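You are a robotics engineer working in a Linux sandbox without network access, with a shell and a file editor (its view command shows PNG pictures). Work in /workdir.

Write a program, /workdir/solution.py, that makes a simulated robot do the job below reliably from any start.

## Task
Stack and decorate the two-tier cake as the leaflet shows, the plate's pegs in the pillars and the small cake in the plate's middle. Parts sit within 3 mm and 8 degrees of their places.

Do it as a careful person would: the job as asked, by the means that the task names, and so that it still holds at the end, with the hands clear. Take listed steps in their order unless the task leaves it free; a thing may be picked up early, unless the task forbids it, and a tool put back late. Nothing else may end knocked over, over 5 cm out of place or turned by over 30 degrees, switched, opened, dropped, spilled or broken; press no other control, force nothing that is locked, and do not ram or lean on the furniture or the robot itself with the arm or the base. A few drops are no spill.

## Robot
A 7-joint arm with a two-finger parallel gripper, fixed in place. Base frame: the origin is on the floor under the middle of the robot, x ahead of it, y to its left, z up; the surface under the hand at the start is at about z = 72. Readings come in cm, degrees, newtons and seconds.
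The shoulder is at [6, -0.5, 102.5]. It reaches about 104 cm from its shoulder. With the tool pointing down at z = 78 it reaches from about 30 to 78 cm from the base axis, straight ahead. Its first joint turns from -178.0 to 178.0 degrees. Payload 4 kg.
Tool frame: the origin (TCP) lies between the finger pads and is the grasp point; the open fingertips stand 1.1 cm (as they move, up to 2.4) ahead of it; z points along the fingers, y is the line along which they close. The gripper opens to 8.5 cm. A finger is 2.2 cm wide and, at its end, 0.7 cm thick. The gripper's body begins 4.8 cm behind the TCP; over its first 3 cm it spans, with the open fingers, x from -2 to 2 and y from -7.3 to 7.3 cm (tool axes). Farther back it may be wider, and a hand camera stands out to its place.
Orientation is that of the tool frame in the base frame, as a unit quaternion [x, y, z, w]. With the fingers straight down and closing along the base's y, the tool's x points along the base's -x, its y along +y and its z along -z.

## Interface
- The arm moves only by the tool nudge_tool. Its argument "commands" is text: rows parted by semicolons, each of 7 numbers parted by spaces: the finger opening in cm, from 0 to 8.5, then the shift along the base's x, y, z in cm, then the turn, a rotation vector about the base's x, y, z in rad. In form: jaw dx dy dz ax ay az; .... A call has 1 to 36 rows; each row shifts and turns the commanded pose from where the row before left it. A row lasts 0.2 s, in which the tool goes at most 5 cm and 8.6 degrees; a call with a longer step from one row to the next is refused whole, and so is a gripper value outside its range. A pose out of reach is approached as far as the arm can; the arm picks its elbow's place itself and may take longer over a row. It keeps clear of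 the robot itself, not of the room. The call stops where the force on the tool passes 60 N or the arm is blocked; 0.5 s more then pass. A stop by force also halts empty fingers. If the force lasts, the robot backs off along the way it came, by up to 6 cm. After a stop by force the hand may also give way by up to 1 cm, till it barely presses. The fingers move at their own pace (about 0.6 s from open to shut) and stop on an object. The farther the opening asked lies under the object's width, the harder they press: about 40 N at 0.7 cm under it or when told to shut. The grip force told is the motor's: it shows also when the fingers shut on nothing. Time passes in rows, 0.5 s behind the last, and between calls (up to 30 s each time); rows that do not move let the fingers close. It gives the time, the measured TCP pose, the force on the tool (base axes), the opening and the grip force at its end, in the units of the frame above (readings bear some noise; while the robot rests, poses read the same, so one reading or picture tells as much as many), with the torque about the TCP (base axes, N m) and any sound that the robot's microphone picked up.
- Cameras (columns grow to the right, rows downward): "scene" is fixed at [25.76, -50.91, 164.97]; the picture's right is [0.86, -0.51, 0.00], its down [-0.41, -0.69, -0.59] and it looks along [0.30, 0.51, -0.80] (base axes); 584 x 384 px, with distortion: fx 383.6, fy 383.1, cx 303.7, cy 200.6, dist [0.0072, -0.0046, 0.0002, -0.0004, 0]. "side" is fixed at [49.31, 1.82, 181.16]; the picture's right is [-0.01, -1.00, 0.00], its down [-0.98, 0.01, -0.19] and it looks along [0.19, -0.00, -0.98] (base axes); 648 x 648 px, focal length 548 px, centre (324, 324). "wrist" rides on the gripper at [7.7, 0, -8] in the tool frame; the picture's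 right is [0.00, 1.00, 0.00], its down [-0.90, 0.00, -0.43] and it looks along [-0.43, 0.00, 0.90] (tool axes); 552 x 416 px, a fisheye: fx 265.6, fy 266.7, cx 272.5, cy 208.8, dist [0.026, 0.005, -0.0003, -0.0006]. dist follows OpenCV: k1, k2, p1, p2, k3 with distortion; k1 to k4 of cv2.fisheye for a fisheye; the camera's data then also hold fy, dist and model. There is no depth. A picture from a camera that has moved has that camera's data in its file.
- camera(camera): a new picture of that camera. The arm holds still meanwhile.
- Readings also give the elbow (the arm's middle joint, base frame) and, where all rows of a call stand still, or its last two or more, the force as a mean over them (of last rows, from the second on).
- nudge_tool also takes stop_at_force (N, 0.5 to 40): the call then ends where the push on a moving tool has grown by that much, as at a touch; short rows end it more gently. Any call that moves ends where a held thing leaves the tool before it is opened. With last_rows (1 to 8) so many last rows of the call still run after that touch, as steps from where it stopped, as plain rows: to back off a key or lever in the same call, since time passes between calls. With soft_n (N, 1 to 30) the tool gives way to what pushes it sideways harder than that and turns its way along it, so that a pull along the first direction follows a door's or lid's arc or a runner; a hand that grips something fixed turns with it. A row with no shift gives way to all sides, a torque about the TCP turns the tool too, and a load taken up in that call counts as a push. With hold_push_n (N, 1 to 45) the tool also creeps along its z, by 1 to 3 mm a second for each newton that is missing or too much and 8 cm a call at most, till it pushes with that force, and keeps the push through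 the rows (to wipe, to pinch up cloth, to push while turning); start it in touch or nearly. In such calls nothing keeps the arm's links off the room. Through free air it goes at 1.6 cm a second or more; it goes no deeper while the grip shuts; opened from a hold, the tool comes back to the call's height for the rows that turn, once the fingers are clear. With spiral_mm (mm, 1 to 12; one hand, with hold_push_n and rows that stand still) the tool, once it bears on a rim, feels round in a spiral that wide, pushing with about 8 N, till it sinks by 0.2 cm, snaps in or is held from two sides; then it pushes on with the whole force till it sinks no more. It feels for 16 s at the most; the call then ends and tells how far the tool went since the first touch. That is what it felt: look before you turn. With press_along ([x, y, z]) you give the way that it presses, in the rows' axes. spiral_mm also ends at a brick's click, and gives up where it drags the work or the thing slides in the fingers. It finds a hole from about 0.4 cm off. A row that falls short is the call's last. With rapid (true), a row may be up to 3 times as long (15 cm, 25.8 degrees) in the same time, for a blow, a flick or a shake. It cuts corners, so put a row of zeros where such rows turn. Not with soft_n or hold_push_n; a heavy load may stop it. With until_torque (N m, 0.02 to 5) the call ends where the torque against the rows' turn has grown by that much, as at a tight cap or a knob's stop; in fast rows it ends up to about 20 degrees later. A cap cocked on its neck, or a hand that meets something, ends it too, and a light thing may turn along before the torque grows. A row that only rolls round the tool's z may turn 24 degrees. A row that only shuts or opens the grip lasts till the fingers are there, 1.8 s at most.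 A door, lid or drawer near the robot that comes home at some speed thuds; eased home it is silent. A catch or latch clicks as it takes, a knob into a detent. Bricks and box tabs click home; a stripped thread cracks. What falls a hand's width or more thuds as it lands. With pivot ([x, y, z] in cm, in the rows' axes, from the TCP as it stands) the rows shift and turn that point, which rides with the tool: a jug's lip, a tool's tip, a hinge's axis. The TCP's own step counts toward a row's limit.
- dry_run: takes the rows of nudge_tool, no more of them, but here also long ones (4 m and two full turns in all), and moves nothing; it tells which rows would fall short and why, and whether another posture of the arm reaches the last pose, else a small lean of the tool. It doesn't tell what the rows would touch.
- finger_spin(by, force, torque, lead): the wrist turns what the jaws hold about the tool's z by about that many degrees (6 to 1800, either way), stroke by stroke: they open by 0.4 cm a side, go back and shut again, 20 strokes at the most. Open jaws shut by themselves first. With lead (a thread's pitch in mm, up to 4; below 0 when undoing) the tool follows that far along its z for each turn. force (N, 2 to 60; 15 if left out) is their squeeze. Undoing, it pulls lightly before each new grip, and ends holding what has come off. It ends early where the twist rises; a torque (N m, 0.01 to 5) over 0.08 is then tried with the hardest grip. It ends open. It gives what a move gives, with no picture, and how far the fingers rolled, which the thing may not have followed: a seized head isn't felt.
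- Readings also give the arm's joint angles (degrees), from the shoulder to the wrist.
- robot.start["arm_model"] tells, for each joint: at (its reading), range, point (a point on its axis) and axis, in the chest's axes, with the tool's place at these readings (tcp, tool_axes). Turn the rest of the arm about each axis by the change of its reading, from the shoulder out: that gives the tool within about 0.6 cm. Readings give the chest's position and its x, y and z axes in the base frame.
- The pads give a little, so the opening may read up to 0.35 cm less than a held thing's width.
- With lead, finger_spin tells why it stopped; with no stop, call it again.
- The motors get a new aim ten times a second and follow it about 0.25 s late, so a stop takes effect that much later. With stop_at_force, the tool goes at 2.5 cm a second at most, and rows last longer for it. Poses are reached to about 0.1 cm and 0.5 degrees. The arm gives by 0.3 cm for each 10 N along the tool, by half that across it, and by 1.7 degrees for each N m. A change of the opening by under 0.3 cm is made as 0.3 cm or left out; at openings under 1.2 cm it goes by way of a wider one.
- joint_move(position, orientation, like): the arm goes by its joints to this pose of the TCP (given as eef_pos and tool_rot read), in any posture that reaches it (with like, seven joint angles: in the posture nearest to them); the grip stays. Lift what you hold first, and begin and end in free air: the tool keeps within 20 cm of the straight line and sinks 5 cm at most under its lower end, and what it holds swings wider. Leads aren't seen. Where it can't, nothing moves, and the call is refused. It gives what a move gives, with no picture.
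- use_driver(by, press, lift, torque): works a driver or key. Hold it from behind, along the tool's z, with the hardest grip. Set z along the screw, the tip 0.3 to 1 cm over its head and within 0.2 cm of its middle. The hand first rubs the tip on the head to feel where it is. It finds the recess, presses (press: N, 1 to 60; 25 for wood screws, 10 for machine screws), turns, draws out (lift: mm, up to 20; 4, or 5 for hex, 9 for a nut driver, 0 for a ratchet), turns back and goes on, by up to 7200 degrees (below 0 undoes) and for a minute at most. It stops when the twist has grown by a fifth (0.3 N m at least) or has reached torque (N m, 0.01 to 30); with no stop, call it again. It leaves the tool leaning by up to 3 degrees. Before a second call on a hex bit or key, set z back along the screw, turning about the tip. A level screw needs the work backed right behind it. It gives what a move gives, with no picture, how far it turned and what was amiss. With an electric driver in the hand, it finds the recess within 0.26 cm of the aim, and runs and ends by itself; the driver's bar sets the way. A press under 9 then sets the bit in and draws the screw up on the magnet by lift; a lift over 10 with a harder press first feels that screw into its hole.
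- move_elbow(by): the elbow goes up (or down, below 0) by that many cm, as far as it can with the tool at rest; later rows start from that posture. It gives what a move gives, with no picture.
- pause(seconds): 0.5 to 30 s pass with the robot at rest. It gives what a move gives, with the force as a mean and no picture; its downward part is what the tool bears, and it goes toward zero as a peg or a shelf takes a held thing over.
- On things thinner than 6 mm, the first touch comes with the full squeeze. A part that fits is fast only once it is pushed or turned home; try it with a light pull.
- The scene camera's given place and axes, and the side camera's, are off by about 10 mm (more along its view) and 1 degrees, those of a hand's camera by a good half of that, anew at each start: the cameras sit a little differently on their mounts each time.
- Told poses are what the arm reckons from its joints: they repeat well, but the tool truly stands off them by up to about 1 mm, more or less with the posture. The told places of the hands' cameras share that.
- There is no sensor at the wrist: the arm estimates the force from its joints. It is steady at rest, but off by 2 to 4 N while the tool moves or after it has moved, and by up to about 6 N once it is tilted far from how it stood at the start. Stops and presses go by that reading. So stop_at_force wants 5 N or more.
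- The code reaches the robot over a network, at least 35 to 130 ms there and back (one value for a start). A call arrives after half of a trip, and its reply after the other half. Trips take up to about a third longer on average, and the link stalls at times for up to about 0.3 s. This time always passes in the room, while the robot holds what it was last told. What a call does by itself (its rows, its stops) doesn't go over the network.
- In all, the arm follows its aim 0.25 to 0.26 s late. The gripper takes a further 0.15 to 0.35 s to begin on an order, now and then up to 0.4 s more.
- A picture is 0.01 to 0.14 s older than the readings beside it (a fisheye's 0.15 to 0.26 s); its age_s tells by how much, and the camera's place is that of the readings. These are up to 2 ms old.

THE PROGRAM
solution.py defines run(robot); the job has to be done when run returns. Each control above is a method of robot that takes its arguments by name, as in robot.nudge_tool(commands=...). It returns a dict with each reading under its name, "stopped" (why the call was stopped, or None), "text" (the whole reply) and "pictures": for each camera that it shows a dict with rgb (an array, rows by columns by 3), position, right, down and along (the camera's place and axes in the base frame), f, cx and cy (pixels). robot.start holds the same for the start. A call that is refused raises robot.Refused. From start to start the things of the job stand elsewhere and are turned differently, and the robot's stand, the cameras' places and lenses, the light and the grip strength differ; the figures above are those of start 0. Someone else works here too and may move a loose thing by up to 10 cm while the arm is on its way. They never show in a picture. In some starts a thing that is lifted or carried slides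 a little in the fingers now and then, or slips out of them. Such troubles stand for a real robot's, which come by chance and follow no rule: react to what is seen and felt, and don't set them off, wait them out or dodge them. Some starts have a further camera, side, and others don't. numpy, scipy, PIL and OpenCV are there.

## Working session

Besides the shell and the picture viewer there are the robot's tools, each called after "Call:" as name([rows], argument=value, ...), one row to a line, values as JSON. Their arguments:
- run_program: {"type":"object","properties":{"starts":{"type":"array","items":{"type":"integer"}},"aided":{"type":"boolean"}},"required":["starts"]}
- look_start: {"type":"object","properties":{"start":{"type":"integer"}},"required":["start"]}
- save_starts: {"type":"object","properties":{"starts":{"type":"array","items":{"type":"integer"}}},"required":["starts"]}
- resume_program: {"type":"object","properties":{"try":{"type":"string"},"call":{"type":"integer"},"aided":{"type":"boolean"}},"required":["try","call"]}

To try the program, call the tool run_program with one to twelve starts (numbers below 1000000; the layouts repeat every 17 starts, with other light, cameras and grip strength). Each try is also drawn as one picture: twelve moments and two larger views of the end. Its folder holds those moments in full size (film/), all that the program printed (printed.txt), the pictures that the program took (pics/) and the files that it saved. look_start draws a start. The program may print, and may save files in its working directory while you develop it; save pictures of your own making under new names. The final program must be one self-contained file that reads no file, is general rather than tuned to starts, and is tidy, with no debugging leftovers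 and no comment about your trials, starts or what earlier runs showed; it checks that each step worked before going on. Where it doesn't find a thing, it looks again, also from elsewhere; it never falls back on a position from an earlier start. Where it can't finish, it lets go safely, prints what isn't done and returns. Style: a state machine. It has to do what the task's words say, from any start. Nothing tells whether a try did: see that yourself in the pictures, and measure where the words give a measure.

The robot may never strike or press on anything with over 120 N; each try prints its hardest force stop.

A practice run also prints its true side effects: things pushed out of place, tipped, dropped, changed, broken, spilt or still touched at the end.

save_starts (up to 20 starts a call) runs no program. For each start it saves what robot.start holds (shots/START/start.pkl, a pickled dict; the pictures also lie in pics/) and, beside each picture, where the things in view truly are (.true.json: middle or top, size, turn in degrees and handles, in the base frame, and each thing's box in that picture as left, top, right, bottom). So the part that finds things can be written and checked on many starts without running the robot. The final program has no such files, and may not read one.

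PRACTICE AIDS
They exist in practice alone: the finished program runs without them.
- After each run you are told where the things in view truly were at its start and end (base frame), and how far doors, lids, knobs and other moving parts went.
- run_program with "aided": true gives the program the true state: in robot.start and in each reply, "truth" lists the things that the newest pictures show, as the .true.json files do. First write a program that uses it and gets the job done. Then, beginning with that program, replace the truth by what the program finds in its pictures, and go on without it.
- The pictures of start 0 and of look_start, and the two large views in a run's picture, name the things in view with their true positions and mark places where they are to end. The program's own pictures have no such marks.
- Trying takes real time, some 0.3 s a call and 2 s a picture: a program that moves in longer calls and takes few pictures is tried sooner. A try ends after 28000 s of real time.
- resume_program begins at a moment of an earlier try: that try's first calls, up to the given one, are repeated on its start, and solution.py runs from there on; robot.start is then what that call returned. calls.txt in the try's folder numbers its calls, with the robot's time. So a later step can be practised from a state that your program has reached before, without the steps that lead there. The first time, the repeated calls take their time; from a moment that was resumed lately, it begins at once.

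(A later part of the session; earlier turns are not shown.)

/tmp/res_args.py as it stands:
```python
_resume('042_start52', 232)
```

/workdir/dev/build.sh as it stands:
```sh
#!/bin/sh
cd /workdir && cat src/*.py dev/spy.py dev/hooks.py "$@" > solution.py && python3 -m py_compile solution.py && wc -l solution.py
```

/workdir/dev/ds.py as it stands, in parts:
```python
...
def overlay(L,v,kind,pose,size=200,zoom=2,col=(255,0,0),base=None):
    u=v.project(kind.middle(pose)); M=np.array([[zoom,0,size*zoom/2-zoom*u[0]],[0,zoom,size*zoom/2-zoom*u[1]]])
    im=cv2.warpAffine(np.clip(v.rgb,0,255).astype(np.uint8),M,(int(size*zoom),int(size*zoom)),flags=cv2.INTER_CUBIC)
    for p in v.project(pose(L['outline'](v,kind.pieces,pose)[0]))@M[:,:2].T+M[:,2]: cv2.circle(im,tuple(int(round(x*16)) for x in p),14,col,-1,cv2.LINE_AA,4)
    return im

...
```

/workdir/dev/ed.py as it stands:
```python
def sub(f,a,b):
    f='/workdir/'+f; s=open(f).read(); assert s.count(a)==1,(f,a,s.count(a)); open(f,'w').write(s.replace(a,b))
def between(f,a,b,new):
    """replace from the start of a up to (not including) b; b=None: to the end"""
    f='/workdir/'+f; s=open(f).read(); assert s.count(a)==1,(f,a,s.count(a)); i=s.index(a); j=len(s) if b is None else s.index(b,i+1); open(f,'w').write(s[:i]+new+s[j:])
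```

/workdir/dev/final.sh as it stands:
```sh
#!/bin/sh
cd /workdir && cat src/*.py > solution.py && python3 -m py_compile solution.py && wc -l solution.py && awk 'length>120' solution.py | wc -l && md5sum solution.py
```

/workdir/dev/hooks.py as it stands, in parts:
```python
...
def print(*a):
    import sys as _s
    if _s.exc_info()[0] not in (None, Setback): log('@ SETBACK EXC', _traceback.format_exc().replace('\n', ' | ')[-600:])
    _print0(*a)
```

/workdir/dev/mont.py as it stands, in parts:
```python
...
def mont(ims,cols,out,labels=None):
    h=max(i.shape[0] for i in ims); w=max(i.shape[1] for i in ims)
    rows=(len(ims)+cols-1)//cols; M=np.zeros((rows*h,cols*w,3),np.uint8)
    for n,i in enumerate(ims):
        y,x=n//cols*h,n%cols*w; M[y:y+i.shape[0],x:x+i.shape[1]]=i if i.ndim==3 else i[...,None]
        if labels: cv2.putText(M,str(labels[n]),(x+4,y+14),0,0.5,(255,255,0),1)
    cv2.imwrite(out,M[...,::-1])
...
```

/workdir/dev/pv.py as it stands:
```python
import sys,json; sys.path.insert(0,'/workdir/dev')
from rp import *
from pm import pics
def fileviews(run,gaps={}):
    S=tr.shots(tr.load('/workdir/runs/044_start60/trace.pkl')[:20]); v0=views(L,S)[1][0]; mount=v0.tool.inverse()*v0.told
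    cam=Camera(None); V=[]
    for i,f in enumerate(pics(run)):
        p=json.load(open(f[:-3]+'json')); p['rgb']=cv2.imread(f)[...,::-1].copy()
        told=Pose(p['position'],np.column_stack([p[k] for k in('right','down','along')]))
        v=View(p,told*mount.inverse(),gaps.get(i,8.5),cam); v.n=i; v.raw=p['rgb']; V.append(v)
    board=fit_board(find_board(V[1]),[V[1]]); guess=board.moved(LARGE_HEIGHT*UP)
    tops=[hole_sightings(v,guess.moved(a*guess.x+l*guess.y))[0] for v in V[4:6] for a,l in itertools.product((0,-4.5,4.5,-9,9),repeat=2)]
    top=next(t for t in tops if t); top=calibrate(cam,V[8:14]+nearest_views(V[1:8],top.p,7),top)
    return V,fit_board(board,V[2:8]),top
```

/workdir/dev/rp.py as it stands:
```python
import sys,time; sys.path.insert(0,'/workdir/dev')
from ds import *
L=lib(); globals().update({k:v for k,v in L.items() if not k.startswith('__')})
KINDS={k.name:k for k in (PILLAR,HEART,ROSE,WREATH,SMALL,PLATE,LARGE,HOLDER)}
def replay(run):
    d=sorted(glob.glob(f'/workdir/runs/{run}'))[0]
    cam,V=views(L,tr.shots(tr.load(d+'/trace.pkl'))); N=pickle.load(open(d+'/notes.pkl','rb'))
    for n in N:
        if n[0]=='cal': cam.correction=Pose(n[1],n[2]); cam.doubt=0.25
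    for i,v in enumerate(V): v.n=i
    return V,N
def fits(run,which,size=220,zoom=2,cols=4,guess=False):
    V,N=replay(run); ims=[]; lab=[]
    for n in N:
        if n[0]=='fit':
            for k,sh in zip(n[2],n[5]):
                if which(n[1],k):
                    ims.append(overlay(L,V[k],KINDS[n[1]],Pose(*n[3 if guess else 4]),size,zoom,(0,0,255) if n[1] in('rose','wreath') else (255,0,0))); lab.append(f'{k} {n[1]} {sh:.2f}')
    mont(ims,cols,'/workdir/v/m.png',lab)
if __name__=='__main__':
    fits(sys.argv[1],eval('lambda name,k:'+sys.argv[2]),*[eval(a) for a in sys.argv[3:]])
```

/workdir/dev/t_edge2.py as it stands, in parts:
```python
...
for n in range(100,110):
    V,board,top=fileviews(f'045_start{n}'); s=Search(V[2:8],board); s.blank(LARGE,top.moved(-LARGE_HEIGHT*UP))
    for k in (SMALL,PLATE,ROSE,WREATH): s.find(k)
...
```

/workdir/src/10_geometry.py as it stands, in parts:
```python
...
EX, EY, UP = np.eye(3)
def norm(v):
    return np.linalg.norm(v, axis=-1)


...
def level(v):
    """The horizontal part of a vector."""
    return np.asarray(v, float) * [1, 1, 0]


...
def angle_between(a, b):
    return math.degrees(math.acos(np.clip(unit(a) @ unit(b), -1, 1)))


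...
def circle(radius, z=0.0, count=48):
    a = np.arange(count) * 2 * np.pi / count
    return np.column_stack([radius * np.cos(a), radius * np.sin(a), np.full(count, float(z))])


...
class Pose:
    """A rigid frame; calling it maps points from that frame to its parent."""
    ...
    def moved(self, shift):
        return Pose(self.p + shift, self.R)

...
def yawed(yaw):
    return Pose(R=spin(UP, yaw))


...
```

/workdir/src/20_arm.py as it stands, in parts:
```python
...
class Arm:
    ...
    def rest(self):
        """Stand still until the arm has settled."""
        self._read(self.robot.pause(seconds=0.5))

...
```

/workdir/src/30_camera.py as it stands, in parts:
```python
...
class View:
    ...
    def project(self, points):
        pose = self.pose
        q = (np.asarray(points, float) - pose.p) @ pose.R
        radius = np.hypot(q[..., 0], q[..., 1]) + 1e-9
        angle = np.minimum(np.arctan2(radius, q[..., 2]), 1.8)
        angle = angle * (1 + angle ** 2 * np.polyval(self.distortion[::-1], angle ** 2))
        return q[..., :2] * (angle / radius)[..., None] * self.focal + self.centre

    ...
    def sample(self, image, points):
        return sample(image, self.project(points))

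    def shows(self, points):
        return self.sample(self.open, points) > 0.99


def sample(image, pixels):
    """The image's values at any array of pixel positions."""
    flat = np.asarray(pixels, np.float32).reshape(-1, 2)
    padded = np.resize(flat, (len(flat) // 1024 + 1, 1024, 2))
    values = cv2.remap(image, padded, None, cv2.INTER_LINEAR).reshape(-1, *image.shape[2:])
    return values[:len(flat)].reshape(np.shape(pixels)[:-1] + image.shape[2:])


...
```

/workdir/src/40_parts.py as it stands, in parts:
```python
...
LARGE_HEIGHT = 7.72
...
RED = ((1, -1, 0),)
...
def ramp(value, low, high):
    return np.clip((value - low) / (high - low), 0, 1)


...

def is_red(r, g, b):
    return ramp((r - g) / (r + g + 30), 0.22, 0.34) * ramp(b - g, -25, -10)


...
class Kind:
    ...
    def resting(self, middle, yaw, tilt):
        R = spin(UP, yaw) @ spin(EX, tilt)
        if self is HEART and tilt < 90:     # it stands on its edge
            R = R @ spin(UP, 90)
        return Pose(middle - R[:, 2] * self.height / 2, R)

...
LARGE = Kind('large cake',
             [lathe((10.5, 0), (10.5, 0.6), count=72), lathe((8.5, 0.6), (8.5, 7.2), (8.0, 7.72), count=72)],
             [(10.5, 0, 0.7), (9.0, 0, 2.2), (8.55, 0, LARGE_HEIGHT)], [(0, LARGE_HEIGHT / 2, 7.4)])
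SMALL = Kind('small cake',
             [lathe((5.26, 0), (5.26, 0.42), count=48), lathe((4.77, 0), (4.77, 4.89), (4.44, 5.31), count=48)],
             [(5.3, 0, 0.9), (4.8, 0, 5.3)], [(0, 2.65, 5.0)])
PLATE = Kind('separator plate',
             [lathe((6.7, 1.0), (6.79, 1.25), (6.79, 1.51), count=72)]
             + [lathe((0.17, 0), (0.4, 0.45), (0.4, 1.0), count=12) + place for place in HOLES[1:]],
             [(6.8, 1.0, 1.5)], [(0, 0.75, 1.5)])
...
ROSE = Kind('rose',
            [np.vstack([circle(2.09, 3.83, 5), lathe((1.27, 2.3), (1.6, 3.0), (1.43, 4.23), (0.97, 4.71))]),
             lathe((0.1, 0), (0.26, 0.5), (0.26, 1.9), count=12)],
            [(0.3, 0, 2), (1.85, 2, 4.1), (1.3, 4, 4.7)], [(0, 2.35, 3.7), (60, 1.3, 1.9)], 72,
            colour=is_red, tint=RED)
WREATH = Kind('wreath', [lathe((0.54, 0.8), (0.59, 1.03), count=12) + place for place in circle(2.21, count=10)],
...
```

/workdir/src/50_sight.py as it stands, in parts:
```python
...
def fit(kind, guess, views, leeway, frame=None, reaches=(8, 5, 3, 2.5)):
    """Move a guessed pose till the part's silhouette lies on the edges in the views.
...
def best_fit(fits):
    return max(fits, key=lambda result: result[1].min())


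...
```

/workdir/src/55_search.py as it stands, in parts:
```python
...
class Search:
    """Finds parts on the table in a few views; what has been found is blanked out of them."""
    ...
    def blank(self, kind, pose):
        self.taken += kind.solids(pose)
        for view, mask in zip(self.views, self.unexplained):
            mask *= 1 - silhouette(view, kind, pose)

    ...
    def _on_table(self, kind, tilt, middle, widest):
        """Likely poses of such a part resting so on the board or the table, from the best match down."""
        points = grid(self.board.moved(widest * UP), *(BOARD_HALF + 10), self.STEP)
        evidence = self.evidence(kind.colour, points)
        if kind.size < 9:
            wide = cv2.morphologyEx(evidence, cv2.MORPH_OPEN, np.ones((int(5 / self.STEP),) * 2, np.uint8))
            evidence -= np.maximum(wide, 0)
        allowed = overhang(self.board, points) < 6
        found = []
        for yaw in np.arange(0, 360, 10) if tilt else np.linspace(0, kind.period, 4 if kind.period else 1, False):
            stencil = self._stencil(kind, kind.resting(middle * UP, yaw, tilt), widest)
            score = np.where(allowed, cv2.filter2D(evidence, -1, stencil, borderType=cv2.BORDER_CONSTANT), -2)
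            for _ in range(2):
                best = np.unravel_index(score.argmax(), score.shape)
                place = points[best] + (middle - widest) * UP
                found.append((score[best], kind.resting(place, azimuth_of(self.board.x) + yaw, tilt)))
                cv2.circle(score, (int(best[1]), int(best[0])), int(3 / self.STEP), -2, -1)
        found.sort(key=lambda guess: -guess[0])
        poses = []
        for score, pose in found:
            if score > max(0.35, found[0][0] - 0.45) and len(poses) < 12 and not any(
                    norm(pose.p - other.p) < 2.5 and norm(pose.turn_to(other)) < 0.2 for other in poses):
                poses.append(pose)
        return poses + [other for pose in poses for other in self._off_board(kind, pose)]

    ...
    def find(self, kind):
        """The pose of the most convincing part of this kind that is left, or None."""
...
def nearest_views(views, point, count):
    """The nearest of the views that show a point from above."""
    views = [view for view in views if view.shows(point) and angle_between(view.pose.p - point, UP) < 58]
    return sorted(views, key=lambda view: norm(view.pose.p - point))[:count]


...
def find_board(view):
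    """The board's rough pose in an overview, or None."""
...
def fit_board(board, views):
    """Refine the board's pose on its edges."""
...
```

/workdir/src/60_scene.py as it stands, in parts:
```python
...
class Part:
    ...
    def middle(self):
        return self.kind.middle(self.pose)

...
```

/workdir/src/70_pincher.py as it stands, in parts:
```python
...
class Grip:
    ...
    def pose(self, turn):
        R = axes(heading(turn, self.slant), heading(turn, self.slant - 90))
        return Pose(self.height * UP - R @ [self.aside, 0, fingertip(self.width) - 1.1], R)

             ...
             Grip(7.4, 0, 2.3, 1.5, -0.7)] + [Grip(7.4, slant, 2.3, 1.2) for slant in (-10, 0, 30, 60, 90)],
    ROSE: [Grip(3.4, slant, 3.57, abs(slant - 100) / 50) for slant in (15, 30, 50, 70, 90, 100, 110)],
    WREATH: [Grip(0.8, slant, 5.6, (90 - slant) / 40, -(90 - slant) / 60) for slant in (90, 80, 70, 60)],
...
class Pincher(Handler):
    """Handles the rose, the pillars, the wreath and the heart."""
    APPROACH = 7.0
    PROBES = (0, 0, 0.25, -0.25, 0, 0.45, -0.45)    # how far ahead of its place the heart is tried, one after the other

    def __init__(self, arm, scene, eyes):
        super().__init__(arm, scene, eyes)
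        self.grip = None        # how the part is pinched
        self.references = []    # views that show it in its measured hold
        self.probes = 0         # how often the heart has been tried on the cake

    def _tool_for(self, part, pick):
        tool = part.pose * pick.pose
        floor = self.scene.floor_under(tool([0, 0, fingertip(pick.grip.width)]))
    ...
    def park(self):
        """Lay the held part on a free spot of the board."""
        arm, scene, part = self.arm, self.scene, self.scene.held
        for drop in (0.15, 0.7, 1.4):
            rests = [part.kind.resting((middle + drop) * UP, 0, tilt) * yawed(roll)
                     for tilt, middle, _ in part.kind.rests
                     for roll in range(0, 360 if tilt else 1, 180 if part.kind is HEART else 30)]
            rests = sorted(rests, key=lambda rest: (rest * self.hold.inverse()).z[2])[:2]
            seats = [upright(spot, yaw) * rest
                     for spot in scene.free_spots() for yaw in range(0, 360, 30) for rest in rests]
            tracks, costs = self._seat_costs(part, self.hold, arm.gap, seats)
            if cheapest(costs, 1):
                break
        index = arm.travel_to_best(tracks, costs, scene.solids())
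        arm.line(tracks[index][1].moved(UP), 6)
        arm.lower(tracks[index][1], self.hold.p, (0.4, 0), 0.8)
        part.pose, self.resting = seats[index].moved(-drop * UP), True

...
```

```bash
cd /workdir; grep '^@' runs/053_start102/log.txt | head -48 | cut -c1-170; cat > /tmp/x.py <<'E'
import sys; sys.path.insert(0,'/workdir/dev')
from rp import *
V,N=replay('053_start102'); p=np.array([67.8,-27.2,75.3]); ims=[];lab=[]
for v in V[:40]:
    if v.shows(p) and len(ims)<12 and norm(v.pose.p-p)<38:
        c=v.project(p).astype(int); im=np.pad(v.rgb,((80,80),(80,80),(0,0)))[c[1]+30:c[1]+130,c[0]+30:c[0]+130]
        ims.append(cv2.resize(np.clip(im,0,255).astype(np.uint8),None,fx=2.6,fy=2.6)); lab.append(str(v.n))
mont(ims,4,'/workdir/v/m.png',lab)
E
python3 /tmp/x.py
```

```text
@ == survey None None call 1 pic 0
@ calibrated [ 0.89 -0.02  0.72] [ 0.   -0.03 -0.02] at [72.5  -3.61 76.89] tilt 0 err [0.   0.09 0.09] true tilt 0 yaw -4.0 yaw -3.7 z 80.75
@   fit large cake pics [4, 5, 1, 6] shares [1.   0.52 0.52 0.31] moved [-0.03  0.05  0.08] turn 0.1 at [72.47 -3.55 76.97] tilt 0 err [-0.03  0.15  0.17] true tilt 0 yaw
@   found small cake at [ 58.44 -39.7   75.73] tilt 17 err [ 0.04 -0.1   0.13] true tilt 11 yaw -118.0
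@   found separator plate at [50.03 21.44 73.79] tilt 1 err [0.03 0.04 0.09] true tilt 0 yaw -135.0
@   found rose at [ 59.08 -26.86  75.48] tilt 0 err [0.08 0.04 0.18] true tilt 0 yaw 50.0
@   found wreath at [ 73.09 -36.5   73.68] tilt 1 err [0.09 0.1  0.08] true tilt 0 yaw 149.0
@   found heart at [ 52.26 -19.81  73.88] tilt 95 err [ 0.06 -0.01  0.18] true tilt 96 yaw 122.0
@   found pillar at [57.8  -6.9  74.24] tilt 91 err [0.   0.   0.14] true tilt 91 yaw -88.0
@   found pillar at [52.11 -4.69 74.23] tilt 91 err [0.01 0.01 0.13] true tilt 91 yaw 131.0
@   found pillar at [68.91 21.93 74.31] tilt 91 err [0.01 0.03 0.21] true tilt 91 yaw -133.0
@   found pillar at [70.87 10.82 74.27] tilt 90 err [-0.03  0.02  0.17] true tilt 91 yaw 157.0
@ == choose at 57
@ == take rose [ 59.08 -26.86  75.48] call 58 pic 13
@   fit rose pics [13, 14] shares [0. 0.] moved [0. 0. 0.] turn 0.0 at [ 59.08 -26.86  75.48] tilt 0 err [-8.72  0.34  0.18] true tilt 180 yaw 126.0
@ SETBACK the rose is not where it was
@ == recover rose [ 59.08 -26.86  75.48] call 66 pic 15
@ == survey rose [ 59.08 -26.86  75.48] call 67 pic 15
@   fit large cake pics [18, 17, 19, 15] shares [0.98 0.77 0.59 0.54] moved [0.01 0.02 0.1 ] turn 0.0 at [72.51 -3.59 76.99] tilt 0 err [0.01 0.11 0.19] true tilt 0 yaw -
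@   found small cake at [ 58.45 -39.67  75.79] tilt 16 err [ 0.05 -0.07  0.19] true tilt 11 yaw -118.0
@   found separator plate at [50.02 21.44 73.8 ] tilt 1 err [0.02 0.04 0.1 ] true tilt 0 yaw -135.0
@   found rose None
@   found wreath at [ 73.07 -36.51  73.72] tilt 0 err [0.07 0.09 0.12] true tilt 0 yaw 149.0
@   found heart at [ 52.26 -19.84  73.86] tilt 95 err [ 0.06 -0.04  0.16] true tilt 96 yaw 122.0
@   found pillar at [57.79 -6.91 74.23] tilt 91 err [-0.01 -0.01  0.13] true tilt 91 yaw -88.0
@   found pillar at [68.93 21.91 74.21] tilt 91 err [0.03 0.01 0.11] true tilt 91 yaw -133.0
@   found pillar at [52.06 -4.71 74.22] tilt 91 err [-0.04 -0.01  0.12] true tilt 91 yaw 131.0
@   found pillar at [70.9  10.86 74.25] tilt 91 err [-0.    0.06  0.15] true tilt 91 yaw 157.0
@   fit large cake pics [24, 21, 25] shares [0.95 0.59 0.28] moved [-0.02 -0.03  0.08] turn 0.0 at [72.48 -3.64 76.97] tilt 0 err [-0.02  0.06  0.17] true tilt 0 yaw -4.0
@   found small cake at [ 58.48 -39.53  75.64] tilt 9 err [0.08 0.07 0.04] true tilt 11 yaw -118.0
@   found separator plate at [50.06 21.45 73.83] tilt 1 err [0.06 0.05 0.13] true tilt 0 yaw -135.0
@   found rose None
@   found wreath at [ 73.07 -36.49  73.7 ] tilt 1 err [0.07 0.11 0.1 ] true tilt 0 yaw 149.0
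@   found heart at [ 52.27 -19.83  73.83] tilt 97 err [ 0.07 -0.03  0.13] true tilt 96 yaw 122.0
@   found pillar at [57.81 -6.89 74.3 ] tilt 91 err [0.01 0.01 0.2 ] true tilt 91 yaw -88.0
@   found pillar at [52.11 -4.7  74.29] tilt 91 err [ 0.01 -0.    0.19] true tilt 91 yaw 131.0
@   found pillar at [68.95 21.91 74.3 ] tilt 92 err [0.05 0.01 0.2 ] true tilt 91 yaw -133.0
@   found pillar at [70.89 10.83 74.24] tilt 92 err [-0.01  0.03  0.14] true tilt 91 yaw 157.0
@ == search rose [ 59.08 -26.86  75.48] call 117 pic 27
@   on tower rose None
@ SETBACK no rose is seen
@ == recover rose [ 59.08 -26.86  75.48] call 125 pic 29
@ == survey rose [ 59.08 -26.86  75.48] call 126 pic 29
@   fit large cake pics [32, 29, 33, 30] shares [1.   0.59 0.38 0.27] moved [-0.08 -0.01  0.11] turn 0.0 at [72.42 -3.62 77.  ] tilt 0 err [-0.08  0.08  0.2 ] true tilt 0
@   found small cake at [ 58.46 -39.87  75.52] tilt 18 err [ 0.06 -0.27 -0.08] true tilt 11 yaw -118.0
@   found separator plate at [50.04 21.44 73.81] tilt 1 err [0.04 0.04 0.11] true tilt 0 yaw -135.0
@   found rose None
@   found wreath at [ 73.1  -36.48  73.75] tilt 1 err [0.1  0.12 0.15] true tilt 0 yaw 149.0
```

View /workdir/v/m.png

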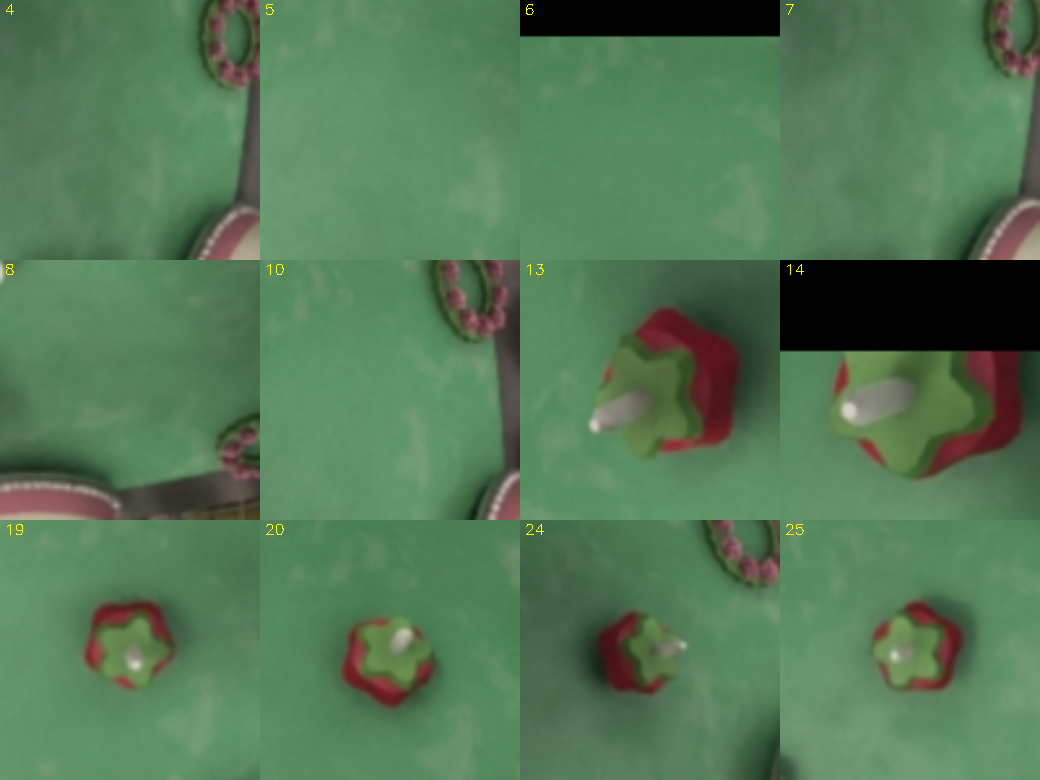

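```bash
cd /workdir && cat > /tmp/x.py <<'E'
import sys; sys.path.insert(0,'/workdir/dev')
from rp import *
V,N=replay('053_start102'); p=np.array([67.8,-27.2,75.35]); ims=[];lab=[]
for vs in ([V[13]],nearest_views(V[15:21],p,3),nearest_views(V[21:27],p,3),nearest_views(V[29:35],p,3)):
    pose,s=best_fit(fit(ROSE,ROSE.resting(p,y,180),vs,np.array([.5,.5,.5,3,3,20])) for y in (0,18,36,54))
    print([v.n for v in vs],s,ROSE.middle(pose),angle_between(pose.z,UP))
    for v in vs[:2]: ims.append(overlay(L,v,ROSE,pose,110,3,(0,0,255))); lab.append(str(v.n))
for v in (V[13],V[19],V[24]):
    for r,z in ((0.8,2.6),(0.1,4.6),(1.8,0.9),(4,0)): print(v.n,r,np.median(v.sample(v.rgb,level(p)+circle(r,73+z)),axis=0),end=' ')
    print()
mont(ims,4,'/workdir/v/m.png',lab)
E
python3 /tmp/x.py; grep -h "found rose" runs/0[345]*/log.txt | grep -o "true tilt [0-9]*" | sort | uniq -c
```

```text
[13] [0.87] [ 67.75 -27.19  75.65] 179.80699112882257
[19, 20, 18] [0.92 0.92 0.84] [ 67.85 -27.14  75.62] 179.61297176960161
[25, 26, 24] [0.89 0.92 0.89] [ 67.86 -27.14  75.53] 179.64748765247444
[33, 34, 32] [0.92 0.92 0.81] [ 67.86 -27.16  75.53] 179.47102121148143
13 0.8 [ 87.38 114.33  66.53] 13 0.1 [157.01 151.16 143.53] 13 1.8 [86.36 61.   46.73] 13 4 [ 83.19 131.43  89.92] 
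19 0.8 [101.39 137.63  80.19] 19 0.1 [188.98 196.01 172.11] 19 1.8 [89.02 77.98 58.3 ] 19 4 [ 92.95 142.65  99.39] 
24 0.8 [ 88.62 117.12  71.31] 24 0.1 [138.25 149.72 128.41] 24 1.8 [74.3  61.38 46.74] 24 4 [ 77.96 116.63  83.48] 
     56 true tilt 0
      3 true tilt 60
```

View /workdir/v/m.png

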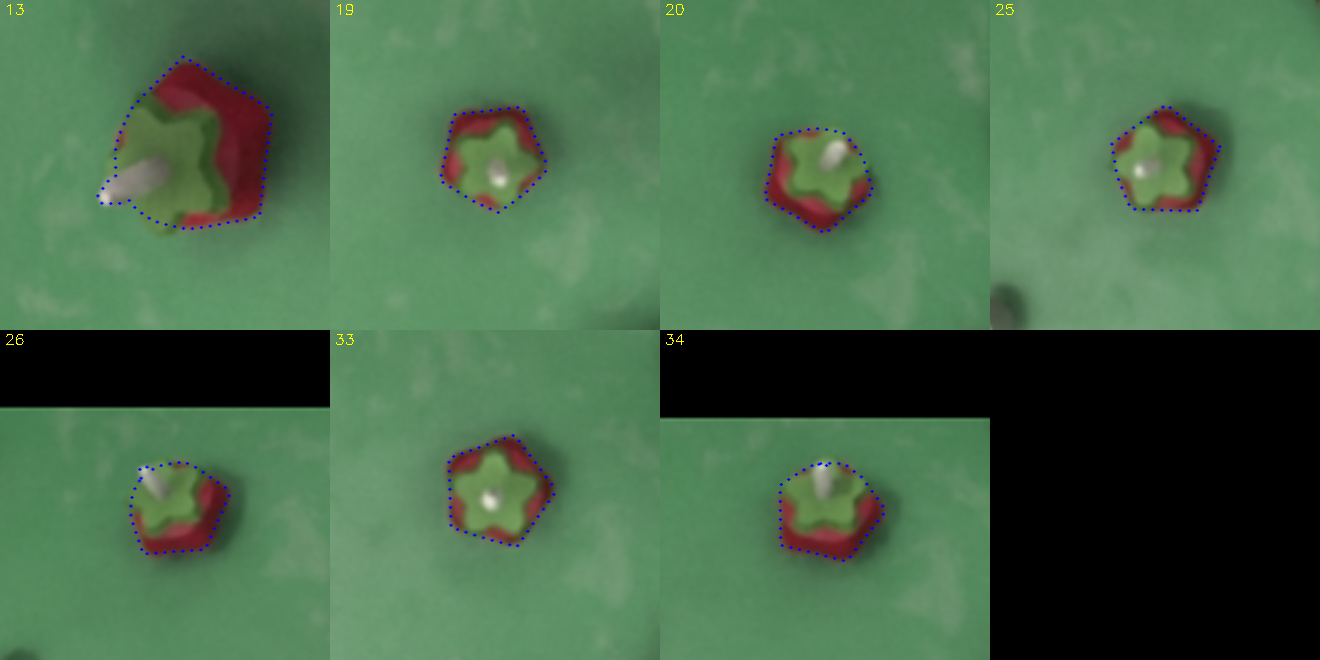

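```bash
cd /workdir && cat > /tmp/e.py <<'E'
import sys; sys.path.insert(0,'/workdir/dev')
from ed import *
P='src/40_parts.py'
sub(P,'''def is_red(r, g, b):
    return ramp((r - g) / (r + g + 30), 0.22, 0.34) * ramp(b - g, -25, -10)
''','''def is_rose(r, g, b):
    """Red, and the green of a calyx next to it."""
    red = ramp((r - g) / (r + g + 30), 0.22, 0.34) * ramp(b - g, -25, -10)
    calyx = ramp((r - b) / (g + 20), 0.03, 0.1) * (g > r)
    return np.maximum(red, calyx * cv2.dilate(red, np.ones((21, 21), np.uint8)))
''')
sub(P,'''[(0, 2.35, 3.7), (60, 1.3, 1.9)], 72,
            colour=is_red, tint=RED)''','''[(0, 2.35, 3.7), (60, 1.3, 1.9), (180, 2.35, 1.3)], 72,
            colour=is_rose, tint=RED)''')
sub('src/55_search.py','''        for yaw in np.arange(0, 360, 10) if tilt else np.linspace(0, kind.period, 4 if kind.period else 1, False):
''','''        yaws = np.arange(0, 360, 10) if tilt % 180 else np.linspace(0, kind.period, 4 if kind.period else 1, False)
        for yaw in yaws:
''')
F='src/70_pincher.py'
sub(F,'for slant in (15, 30, 50, 70, 90, 100, 110)]','for slant in (-52, -45, 15, 30, 50, 70, 90, 100, 110)]')
sub(F,'for tilt, middle, _ in part.kind.rests\n','for tilt, middle, _ in part.kind.rests if tilt < 180\n')
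E
python3 /tmp/e.py; sh dev/final.sh; cat > /tmp/x.py <<'E'
import sys; sys.path.insert(0,'/workdir/dev')
from pv import *
V,N=replay('053_start102'); board=fit_board(find_board(V[0]),[V[0]]); board=fit_board(board,V[1:7])
for a in (1,15,21,29,35):
    s=Search(V[a:a+6],board); s.blank(LARGE,Pose((72.5,-3.6,73))); s.find(SMALL); s.find(PLATE); p=s.find(ROSE); print(a,p and (ROSE.middle(p),angle_between(p.z,UP)),s.find(ROSE))
for n in range(100,110):
    V,board,top=fileviews(f'045_start{n}'); s=Search(V[2:8],board); s.blank(LARGE,top.moved(-LARGE_HEIGHT*UP))
    for k in (SMALL,PLATE): s.find(k)
    p=s.find(ROSE); print(n,p and (ROSE.middle(p),round(angle_between(p.z,UP))), 'second:',s.find(ROSE))
E
python3 /tmp/x.py; cat dev/res.sh; cat dev/resume.py
```

```text
2455 solution.py
0
3213a00495431ca484b1f0c429a63976  solution.py
1 (array([ 59.08, -26.86,  75.48]), 0.12768278590318163) None
15 (array([ 67.85, -27.14,  75.62]), 179.43295578332717) None
21 (array([ 67.86, -27.14,  75.53]), 179.62686930026905) None
29 (array([ 67.86, -27.15,  75.54]), 179.76856391695912) None
35 (array([ 67.85, -27.13,  75.58]), 179.62689009467624) None
100 (array([ 56.53, -34.13,  74.55]), 1) second: None
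101 (array([ 58.26, -25.24,  75.35]), 2) second: None
102 (array([ 59.08, -26.85,  75.46]), 1) second: None
103 (array([ 45.2 , -21.12,  75.43]), 1) second: None
104 (array([31.35,  8.62, 75.49]), 2) second: None
105 (array([ 59.62, -42.86,  75.48]), 2) second: None
106 (array([ 52.  , -12.39,  75.43]), 0) second: None
107 (array([ 68.93, -37.16,  75.47]), 1) second: None
108 (array([ 47.75, -29.2 ,  75.61]), 1) second: None
109 (array([ 55.7 , -34.34,  75.5 ]), 2) second: None
#!/bin/sh
# usage: res.sh run call
cd /workdir && echo "_resume('$1', $2)" > /tmp/res_args.py && sh dev/build.sh dev/resume.py /tmp/res_args.py


# ---- development: go on from a saved state
def _resume(run, call):
    notes = _pickle.load(open(f'/workdir/runs/{run}/notes.pkl', 'rb'))
    first = _pickle.load(open(f'/workdir/runs/{run}/trace.pkl', 'rb'))[0][2]
    _, _, board, parts, corr, gain, centred = [n for n in notes if n[0] == 'state' and n[1] == call][0]
    kinds = {k.name: k for k in (LARGE, *Job.ORDER)}; init = Job.__init__; _BASE[0] = call
    def start(job, robot):
        robot.start = {**first, **robot.pause(seconds=0.5), 'arm_model': first['arm_model']}
        now, robot.start = robot.start, first; robot.trace[0] = ('start', {}, first)
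        init(job, robot); job.arm._read(now); job.arm.aim = job.arm.pose; job.arm.jaw = min(now['finger_gap'], 8.5)
        sc = job.scene; sc.set_board(Pose(*board)); globals()['steel_edge'] = lambda v, m, o, n: [(19.7,43.9),(21,41.5),(22.4,43.1),(19.9,44),(19.7,43.8),(19.7,40.2),(21.2,42.8),(19.7,43.1),(20.3,43.3),(19.7,44.4),(20.4,41.6),(19.7,43.4),(19.7,40.2),(20.4,41.5),(19.7,41),(19.7,44.3),(21.6,41.2)][int(run.split('start')[1]) % 17][int(n > 30)]; sc.furnish(None); sc.unseen = []
        sc.parts = [Part(kinds[k], Pose(p, R), placed) for k, p, R, placed in parts]; sc.large = sc.parts[0]
        cam = job.eyes.camera; cam.correction = Pose(*corr); cam.gain = gain; cam.doubt = 0.25; job.centred = centred
        robot.notes.append(('cal', *corr)); log('@ calibrated before')
        def once(): del job.survey; return job.choose
        job.survey = once
    Job.__init__ = start
```

```bash
cd /workdir && sh dev/res.sh 053_start102 57
```

```text
2603 solution.py
```

Call:
resume_program(try="053_start102", call=66, aided=true)

```text
start 102: the program ran to its end; ended at 226 s after 92 calls; force stops 0; side effects: none; picture: runs/054_start102/film.png
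truly, at the start (base frame, cm): large iced cake middle [72.5, -3.7, 76.8], turned -4.0 degrees; cake pillar middle [70.9, 10.8, 74.1], turned 157.0 degrees; cake pillar middle [68.9, 21.9, 74.1], turned -133.0 degrees; cake pillar middle [57.8, -6.9, 74.1], turned -88.0 degrees; cake pillar middle [52.1, -4.7, 74.1], turned 131.0 degrees; sugar rose middle [59.0, -26.9, 75.3], turned 50.0 degrees; separator plate middle [50.0, 21.4, 73.7], turned -135.0 degrees; small iced cake middle [58.4, -39.6, 75.6], turned -118.0 degrees; sugar wreath middle [73.0, -36.6, 73.6], turned 149.0 degrees; heart topper middle [52.2, -19.8, 73.7], turned 122.0 degrees
truly, at the end (base frame, cm): large iced cake middle [72.5, -3.7, 76.8], turned -4.0 degrees; cake pillar middle [70.9, 10.8, 74.1], turned 157.0 degrees; cake pillar middle [68.9, 21.9, 74.1], turned -133.0 degrees; cake pillar middle [57.8, -6.9, 74.1], turned -88.0 degrees; cake pillar middle [52.1, -4.7, 74.1], turned 131.0 degrees; sugar rose middle [71.4, -21.4, 75.3], turned 87.0 degrees; separator plate middle [50.0, 21.4, 73.7], turned -135.0 degrees; small iced cake middle [58.4, -39.6, 75.6], turned -118.0 degrees; sugar wreath middle [73.0, -36.6, 73.6], turned 149.0 degrees; heart topper middle [52.2, -19.8, 73.7], turned 122.0 degrees; two-tier cake leaflet middle [95.7, 3.1, 100.5], turned -93.0 degrees; green prep board middle [64.4, -3.0, 73.6], turned -90.0 degrees; pasta roller crank middle [95.3, -29.5, 92.8], turned to -0.0 degrees (shut 0.0, open 360.0); bench cloth middle [107.3, -1.3, 87.1], its own corners [[100.5, 7.1, 87.1], [100.0, -8.7, 87.1], [113.7, -9.5, 87.1], [114.2, 6.3, 87.1]], 100% lying open
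truly, parts that move: pasta roller crank turns from 0 (shut) to 360 (open) degrees: -0 at the start, -0 to -0 on the way, -0 at the end
Setback: the rose is not where it was.
Setback: there is no clear way to a pose.
Setback: there is no clear way to a pose.
Setback: there is no clear way to a pose.
Setback: there is no clear way to a pose.
Setback: there is no clear way to a pose.
Setback: there is no clear way to a pose.
Setback: there is no clear way to a pose.
Setback: there is no clear way to a pose.
Not done: rose, pillar, separator plate, small cake, wreath, heart.
```

```bash
cd /workdir; grep -v 'found [^r]' runs/054_start102/log.txt | sed -n '/found rose/,$p' | head -60 | cut -c1-200
```

```text
@   found rose at [ 67.85 -27.14  75.56] tilt 179 err [0.05 0.06 0.26] true tilt 180 yaw 126.0
@ == choose at 93
@ == take rose [ 67.85 -27.14  75.56] call 37 pic 8
  #37 joint t=149.9 p=[64.0, -27.15, 82.95] gap=8.51/0.0 F=[-0.4, -1.1, -0.5] 
  #38 nudge t=150.7 p=[63.97, -27.12, 82.9] gap=8.51/0.1 F=[-1.3, -0.9, 1.5] 
  #40 camera 8
  #41 joint t=155.2 p=[67.28, -28.07, 83.77] gap=8.51/0.0 F=[-3.2, -1.1, -1.3] 
  #42 nudge t=156.0 p=[67.27, -28.11, 83.79] gap=8.51/0.1 F=[-3.2, -1.0, -1.2] 
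  #44 camera 9
@   fit rose pics [8, 9] shares [0.77 0.74] moved [ 0.01  0.   -0.11] turn 0.9 at [ 67.86 -27.14  75.45] tilt 180 err [0.06 0.06 0.15] true tilt 180 yaw 126.0
@   fit wreath pics [8, 9] shares [1. 1.] moved [ 0.03 -0.04 -0.07] turn 0.7 at [ 73.09 -36.55  73.62] tilt 1 err [0.09 0.05 0.02] true tilt 0 yaw 149.0
@   plan rose [ 67.85 -27.16  75.35] True None
@   plan rose [ 67.85 -27.16  75.35] False (3.4, -52, 5.07, np.float64(3.2))
  #45 nudge t=158.9 p=[67.37, -28.19, 83.82] gap=5.11/0.0 F=[-2.5, 0.5, -0.6] 
  #46 joint t=161.8 p=[66.75, -22.23, 81.14] gap=5.11/0.0 F=[-1.3, -2.1, -0.9] 
  #47 nudge t=162.6 p=[66.75, -22.24, 81.17] gap=5.11/0.0 F=[-1.5, -2.1, -0.9] 
  #49 camera 10
@   fit rose pics [8, 9, 10] shares [0.77 0.75 0.63] moved [0.02 0.03 0.19] turn 0.7 at [ 67.87 -27.12  75.54] tilt 179 err [0.07 0.08 0.24] true tilt 180 yaw 126.0
  #50 nudge t=164.9 p=[67.27, -24.39, 78.37] gap=5.11/0.1 F=[-1.1, -1.7, -0.2] 
  #51 nudge t=166.7 p=[67.45, -25.61, 76.55] gap=5.11/0.0 F=[-2.6, -0.4, -1.8] 
  #52 nudge t=167.9 p=[67.62, -26.2, 76.01] gap=5.11/0.0 F=[-2.4, -0.7, -0.6] 
  #53 nudge t=168.9 p=[67.68, -26.45, 75.61] gap=5.11/0.1 F=[-1.4, 1.5, -0.5] 
@   creep left 0.03 (-8,10,-2) (-1,-1,7) (-1,-2,-2) [-1.4  1.5 -0.5] None
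  #54 nudge t=170.8 p=[67.69, -26.44, 75.62] gap=3.55/16.1 F=[-1.3, 1.4, -0.4] 
@   pinch True 3.55 15.4 [ 67.69 -26.44  75.62] [-1.4  1.4 -0.4] True
@   hold rose [-0.42  0.    0.67] z [ 0.62 -0.    0.79] x [ 0.56  0.71 -0.43] at [ 67.85 -27.16  75.35] tilt 180 err [0.05 0.04 0.05] true tilt 180 yaw 126.0 my yaw 57.6
  #56 nudge t=173.3 p=[67.66, -26.39, 78.64] gap=3.55/16.5 F=[-3.2, -1.1, -1.6] 
  #57 nudge t=174.3 p=[67.68, -26.47, 81.67] gap=3.55/16.2 F=[-0.9, -2.2, -1.3] 
@ == measure rose [ 67.85 -27.16  75.35] call 58 pic 11
  #58 joint t=175.8 p=[67.64, -26.5, 85.69] gap=3.55/15.6 F=[-1.4, -1.0, -1.1] 
  #59 joint t=178.4 p=[64.55, -27.39, 82.05] gap=3.55/16.1 F=[-1.8, 0.0, -1.0] 
  #60 joint t=181.1 p=[69.54, -24.74, 85.64] gap=3.55/16.0 F=[-1.3, 0.6, 0.4] 
  #61 joint t=182.1 p=[69.51, -24.73, 80.98] gap=3.55/16.2 F=[-2.8, 0.0, -0.1] 
  #62 nudge t=182.9 p=[69.56, -24.79, 81.02] gap=3.55/15.6 F=[-2.1, 0.3, -1.5] 
  #64 camera 11
@   fit rose pics [11] shares [0.78] moved [-0. -0.  0.] turn 0.0 at [ 69.43 -25.03  80.52] tilt 130 err [ 0.03 -0.03  0.32] true tilt 122 yaw 98.0
@   hold rose [-0.44  0.    0.39] z [ 0.5  -0.03  0.87] x [ 0.42  0.88 -0.22] at [ 69.43 -25.03  80.52] tilt 130 err [ 0.03 -0.03  0.32] true tilt 122 yaw 98.0 my yaw -9.7
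@ == put rose [ 67.85 -27.16  75.35] call 65 pic 12
@ == park rose [ 67.85 -27.16  75.35] call 65 pic 12
  #65 nudge t=186.7 p=[68.63, -26.64, 86.73] gap=3.55/16.3 F=[-2.5, -1.9, -0.8] 
@ SETBACK there is no clear way to a pose
PRINT Setback: there is no clear way to a pose.
@ == recover rose [ 67.85 -27.16  75.35] call 66 pic 12
@ == measure rose [ 67.85 -27.16  75.35] call 67 pic 12
  #67 joint t=189.6 p=[70.71, -22.8, 85.84] gap=3.55/16.4 F=[-1.3, -3.7, 0.1] 
  #68 nudge t=190.4 p=[70.7, -22.71, 85.8] gap=3.55/15.9 F=[-0.8, -0.9, -0.9] 
  #70 camera 12
@   fit rose pics [12] shares [0.74] moved [ 0. -0.  0.] turn 0.0 at [ 70.57 -22.97  85.38] tilt 128 err [-0.03 -0.07  0.38] true tilt 122 yaw 98.0
@   hold rose [-0.42  0.01  0.31] z [ 0.53 -0.02  0.85] x [ 0.41  0.88 -0.23] at [ 70.57 -22.97  85.38] tilt 128 err [-0.03 -0.07  0.38] true tilt 122 yaw 98.0 my yaw -11.1
@ == put rose [ 67.85 -27.16  75.35] call 71 pic 13
@ == park rose [ 67.85 -27.16  75.35] call 71 pic 13
  #71 nudge t=193.6 p=[69.68, -24.45, 91.41] gap=3.55/16.5 F=[-4.0, 1.5, -0.3] 
@ SETBACK there is no clear way to a pose
PRINT Setback: there is no clear way to a pose.
@ == recover rose [ 67.85 -27.16  75.35] call 72 pic 13
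@ == measure rose [ 67.85 -27.16  75.35] call 73 pic 13
  #73 joint t=196.7 p=[70.72, -22.69, 85.68] gap=3.55/16.1 F=[-2.4, 0.8, 0.8] 
  #74 nudge t=197.5 p=[70.7, -22.71, 85.71] gap=3.55/16.1 F=[-2.4, 0.8, 0.6] 
  #76 camera 13
@   fit rose pics [13] shares [0.77] moved [ 0. -0.  0.] turn 0.0 at [ 70.55 -22.96  85.22] tilt 128 err [-0.05 -0.06  0.32] true tilt 122 yaw 98.0
```

```bash
cd /workdir && cat > /tmp/e.py <<'E'
import sys; sys.path.insert(0,'/workdir/dev')
from ed import *
F='src/70_pincher.py'
sub(F,'''        for drop in (0.15, 0.7, 1.4):
            rests = [part.kind.resting((middle + drop) * UP, 0, tilt) * yawed(roll)
                     for tilt, middle, _ in part.kind.rests if tilt < 180
''','''        ways = self.ROSE_LAID if part.kind is ROSE else [rest[:2] for rest in part.kind.rests]
        for drop in (0.15, 0.7, 1.4):
            rests = [part.kind.resting((middle + drop) * UP, 0, tilt) * yawed(roll) for tilt, middle in ways
''')
sub(F,'''one after the other
''','''one after the other
    ROSE_LAID = ((0, 2.35), (60, 1.3), (82, 1.9))   # tilt and height of the middle from which it settles on its side
''')
E
python3 /tmp/e.py; sh dev/res.sh 053_start102 57; sed -n '/def park/,/def let_go/p' src/70_pincher.py
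```

```text
2604 solution.py
    def park(self):
        """Lay the held part on a free spot of the board."""
        arm, scene, part = self.arm, self.scene, self.scene.held
        ways = self.ROSE_LAID if part.kind is ROSE else [rest[:2] for rest in part.kind.rests]
        for drop in (0.15, 0.7, 1.4):
            rests = [part.kind.resting((middle + drop) * UP, 0, tilt) * yawed(roll) for tilt, middle in ways
                     for roll in range(0, 360 if tilt else 1, 180 if part.kind is HEART else 30)]
            rests = sorted(rests, key=lambda rest: (rest * self.hold.inverse()).z[2])[:2]
            seats = [upright(spot, yaw) * rest
                     for spot in scene.free_spots() for yaw in range(0, 360, 30) for rest in rests]
            tracks, costs = self._seat_costs(part, self.hold, arm.gap, seats)
            if cheapest(costs, 1):
                break
        index = arm.travel_to_best(tracks, costs, scene.solids())
        arm.line(tracks[index][1].moved(UP), 6)
        arm.lower(tracks[index][1], self.hold.p, (0.4, 0), 0.8)
        part.pose, self.resting = seats[index].moved(-drop * UP), True

    def let_go(self):
```

Call:
resume_program(try="053_start102", call=66, aided=true)

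```text
start 102: the program ran to its end; ended at 1433 s after 874 calls; force stops 1, the hardest at 60 N; side effects: none; picture: runs/055_start102/film.png
truly, at the start (base frame, cm): large iced cake middle [72.5, -3.7, 76.8], turned -4.0 degrees; cake pillar middle [70.9, 10.8, 74.1], turned 157.0 degrees; cake pillar middle [68.9, 21.9, 74.1], turned -133.0 degrees; cake pillar middle [57.8, -6.9, 74.1], turned -88.0 degrees; cake pillar middle [52.1, -4.7, 74.1], turned 131.0 degrees; sugar rose middle [59.0, -26.9, 75.3], turned 50.0 degrees; separator plate middle [50.0, 21.4, 73.7], turned -135.0 degrees; small iced cake middle [58.4, -39.6, 75.6], turned -118.0 degrees; sugar wreath middle [73.0, -36.6, 73.6], turned 149.0 degrees; heart topper middle [52.2, -19.8, 73.7], turned 122.0 degrees
truly, at the end (base frame, cm): large iced cake middle [73.0, -2.8, 76.8], turned -5.0 degrees; cake pillar middle [76.1, -6.5, 82.7], turned 141.0 degrees; cake pillar middle [76.7, 0.3, 82.7], turned 51.0 degrees; cake pillar middle [70.0, 0.9, 82.7], turned 89.0 degrees; cake pillar middle [69.3, -5.9, 82.7], turned 132.0 degrees; sugar rose middle [73.0, -2.9, 81.0], turned 130.0 degrees; separator plate middle [73.1, -2.8, 86.4], turned 175.0 degrees; small iced cake middle [73.1, -2.8, 89.8], turned -132.0 degrees; sugar wreath middle [73.2, -2.8, 93.1], turned 171.0 degrees; heart topper middle [73.2, -2.8, 94.2], turned 87.0 degrees; two-tier cake leaflet middle [95.7, 3.1, 100.5], turned -93.0 degrees; green prep board middle [64.4, -2.9, 73.6], turned -90.0 degrees; pasta roller crank middle [95.3, -29.5, 92.8], turned to -0.0 degrees (shut 0.0, open 360.0)
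truly, parts that move: pasta roller crank turns from 0 (shut) to 360 (open) degrees: -0 at the start, -0 to -0 on the way, -0 at the end; pasta roller front roll turns from 0 (shut) to 360 (open) degrees: 0 at the start, 0 to 0 on the way, 0 at the end; pasta roller back roll turns from 0 (shut) to 360 (open) degrees: -0 at the start, -0 to -0 on the way, -0 at the end; cooking apple basket slides from 0 (shut) to 250 (open) mm: 0 at the start, 0 to 0 on the way, 0 at the end
Setback: the rose is not where it was.
The cake is stacked and decorated.
```

```bash
cd /workdir; grep -n -i 'force' runs/055_start102/log.txt | grep -v 'creep' | cut -c1-260 | head; n=$(grep -n 'force on\|60' runs/055_start102/log.txt | grep '#.*[a-z] [a-z]* [a-z]' | head -1 | cut -d: -f1); echo $n; grep -n '^@ ==\|large cake pics' runs/055_start102/log.txt | cut -c1-150 | sed -n 1,200p | grep -v 'measure\|release\|check\|choose' | head -70
```

```text
402:  #318 nudge t=607.1 p=[67.86, -0.73, 85.4] gap=1.66/16.2 F=[1.3, -1.2, 1.5] stopped in row 12: the force on the tool changed by as much as was asked; the commanded pose now lies on the row's line, as far along as the tool got
794:  #657 nudge t=1105.1 p=[71.93, -5.44, 92.19] gap=9.66/5.1 F=[-3.7, -0.6, 5.7] stopped in row 22: the force on the tool passed its limit at 60 N (the readings are from after the stop); the commanded pose is now the measured one
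402
3:@ == take rose [ 59.08 -26.86  75.48] call 2 pic 0
13:@ == recover rose [ 59.08 -26.86  75.48] call 10 pic 2
15:@ == survey rose [ 59.08 -26.86  75.48] call 11 pic 2
36:@   fit large cake pics [5, 2, 6, 3] shares [1.   0.56 0.39 0.28] moved [-0.09 -0.01  0.09] turn 0.1 at [72.41 -3.62 76.98] tilt 0 err [-0.09  0.08
47:@ == take rose [ 67.84 -27.15  75.52] call 37 pic 8
82:@ == put rose [ 67.86 -27.17  75.35] call 65 pic 12
83:@ == park rose [ 67.86 -27.17  75.35] call 65 pic 12
97:@ == survey rose [64.4  15.09 74.9 ] call 77 pic 12
119:@   fit large cake pics [15, 14, 16, 12] shares [0.98 0.73 0.62 0.54] moved [0.01 0.04 0.12] turn 0.0 at [72.51 -3.57 77.01] tilt 0 err [0.01 0.13
130:@ == take rose [63.3  15.37 74.23] call 104 pic 18
162:@ == put rose [63.38 15.4  74.3 ] call 129 pic 22
170:@   fit large cake pics [22] shares [0.98] moved [ 0.04 -0.03  0.05] turn 0.0 at [72.54 -3.64 76.94] tilt 0 err [0.04 0.06 0.14] true tilt 0 yaw -
204:@ == take pillar [68.98 21.9  74.15] call 160 pic 26
238:@ == put pillar [68.97 21.91 74.15] call 189 pic 30
246:@   fit large cake pics [30] shares [0.82] moved [-0.   -0.04  0.03] turn 0.1 at [72.47 -3.66 76.92] tilt 0 err [-0.03  0.04  0.12] true tilt 0 ya
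282:@ == take pillar [70.93 10.8  74.15] call 222 pic 34
314:@ == put pillar [70.87 10.77 74.15] call 249 pic 38
322:@   fit large cake pics [38] shares [0.76] moved [-0.01 -0.06  0.11] turn 0.1 at [72.49 -3.69 77.  ] tilt 0 err [-0.01  0.01  0.2 ] true tilt 0 ya
357:@ == take pillar [57.79 -6.88 74.23] call 282 pic 42
388:@ == put pillar [57.82 -6.91 74.15] call 307 pic 46
396:@   fit large cake pics [46] shares [0.68] moved [ 0.04 -0.06  0.06] turn 0.1 at [72.57 -3.67 76.95] tilt 0 err [0.07 0.03 0.15] true tilt 0 yaw -
432:@ == take pillar [52.06 -4.71 74.15] call 342 pic 51
464:@ == put pillar [52.09 -4.7  74.15] call 369 pic 55
472:@   fit large cake pics [55] shares [0.52] moved [0.04 0.02 0.06] turn 0.1 at [72.57 -3.57 76.95] tilt 0 err [0.07 0.03 0.15] true tilt 0 yaw -4.0
504:@ == take separator plate [49.26 22.27 73.83] call 402 pic 59
553:@ == put separator plate [49.27 22.25 73.75] call 446 pic 63
555:@ == park separator plate [49.27 22.25 73.75] call 446 pic 63
576:@ == survey separator plate [49.91 21.63 73.75] call 465 pic 63
598:@   fit large cake pics [66, 63, 67] shares [0.84 0.55 0.27] moved [ 0.01 -0.    0.08] turn 0.0 at [72.53 -3.59 76.97] tilt 0 err [0.03 0.01 0.17]
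604:@ == take separator plate [50.21 21.25 73.89] call 492 pic 69
648:@ == put separator plate [50.2  21.23 73.75] call 531 pic 73
665:@   fit large cake pics [73] shares [0.59] moved [0.   0.04 0.07] turn 0.2 at [72.53 -3.55 76.96] tilt 0 err [0.03 0.05 0.16] true tilt 0 yaw -4.0
691:@ == take small cake [ 58.48 -39.59  75.63] call 569 pic 77
738:@ == put small cake [ 62.1  -24.18  81.71] call 610 pic 87
755:@   fit large cake pics [87] shares [0.61] moved [0.02 0.05 0.09] turn 0.2 at [72.55 -3.54 76.98] tilt 0 err [0.05 0.06 0.18] true tilt 0 yaw -4.0
839:@ == survey small cake [72.6  -2.69 89.9 ] call 693 pic 104
862:@   fit large cake pics [107, 104, 108, 105] shares [0.84 0.48 0.3  0.25] moved [-0.   -0.01  0.01] turn 0.1 at [72.96 -2.73 76.9 ] tilt 0 err [-0
866:@ == centre small cake [72.6  -2.69 89.9 ] call 721 pic 110
890:@ == take wreath [ 73.11 -36.44  73.69] call 739 pic 112
924:@ == put wreath [ 73.11 -36.49  73.6 ] call 768 pic 116
930:@   fit large cake pics [116] shares [0.82] moved [0.05 0.07 0.07] turn 0.1 at [73.08 -2.74 76.96] tilt 0 err [0.08 0.06 0.16] true tilt 0 yaw -5.
955:@ == centre wreath [73.18 -2.78 93.15] call 794 pic 120
967:@ == take heart [ 52.29 -19.75  73.84] call 800 pic 121
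997:@ == put heart [ 52.27 -19.76  73.75] call 825 pic 125
1004:@   fit large cake pics [125] shares [0.65] moved [-0.01  0.02 -0.01] turn 0.0 at [73.06 -2.7  76.88] tilt 0 err [0.06 0.1  0.08] true tilt 0 yaw
1045:@ == centre heart [73.18 -2.75 94.2 ] call 864 pic 131
1057:@ == finish heart [73.22 -2.73 94.2 ] call 870 pic 132
```

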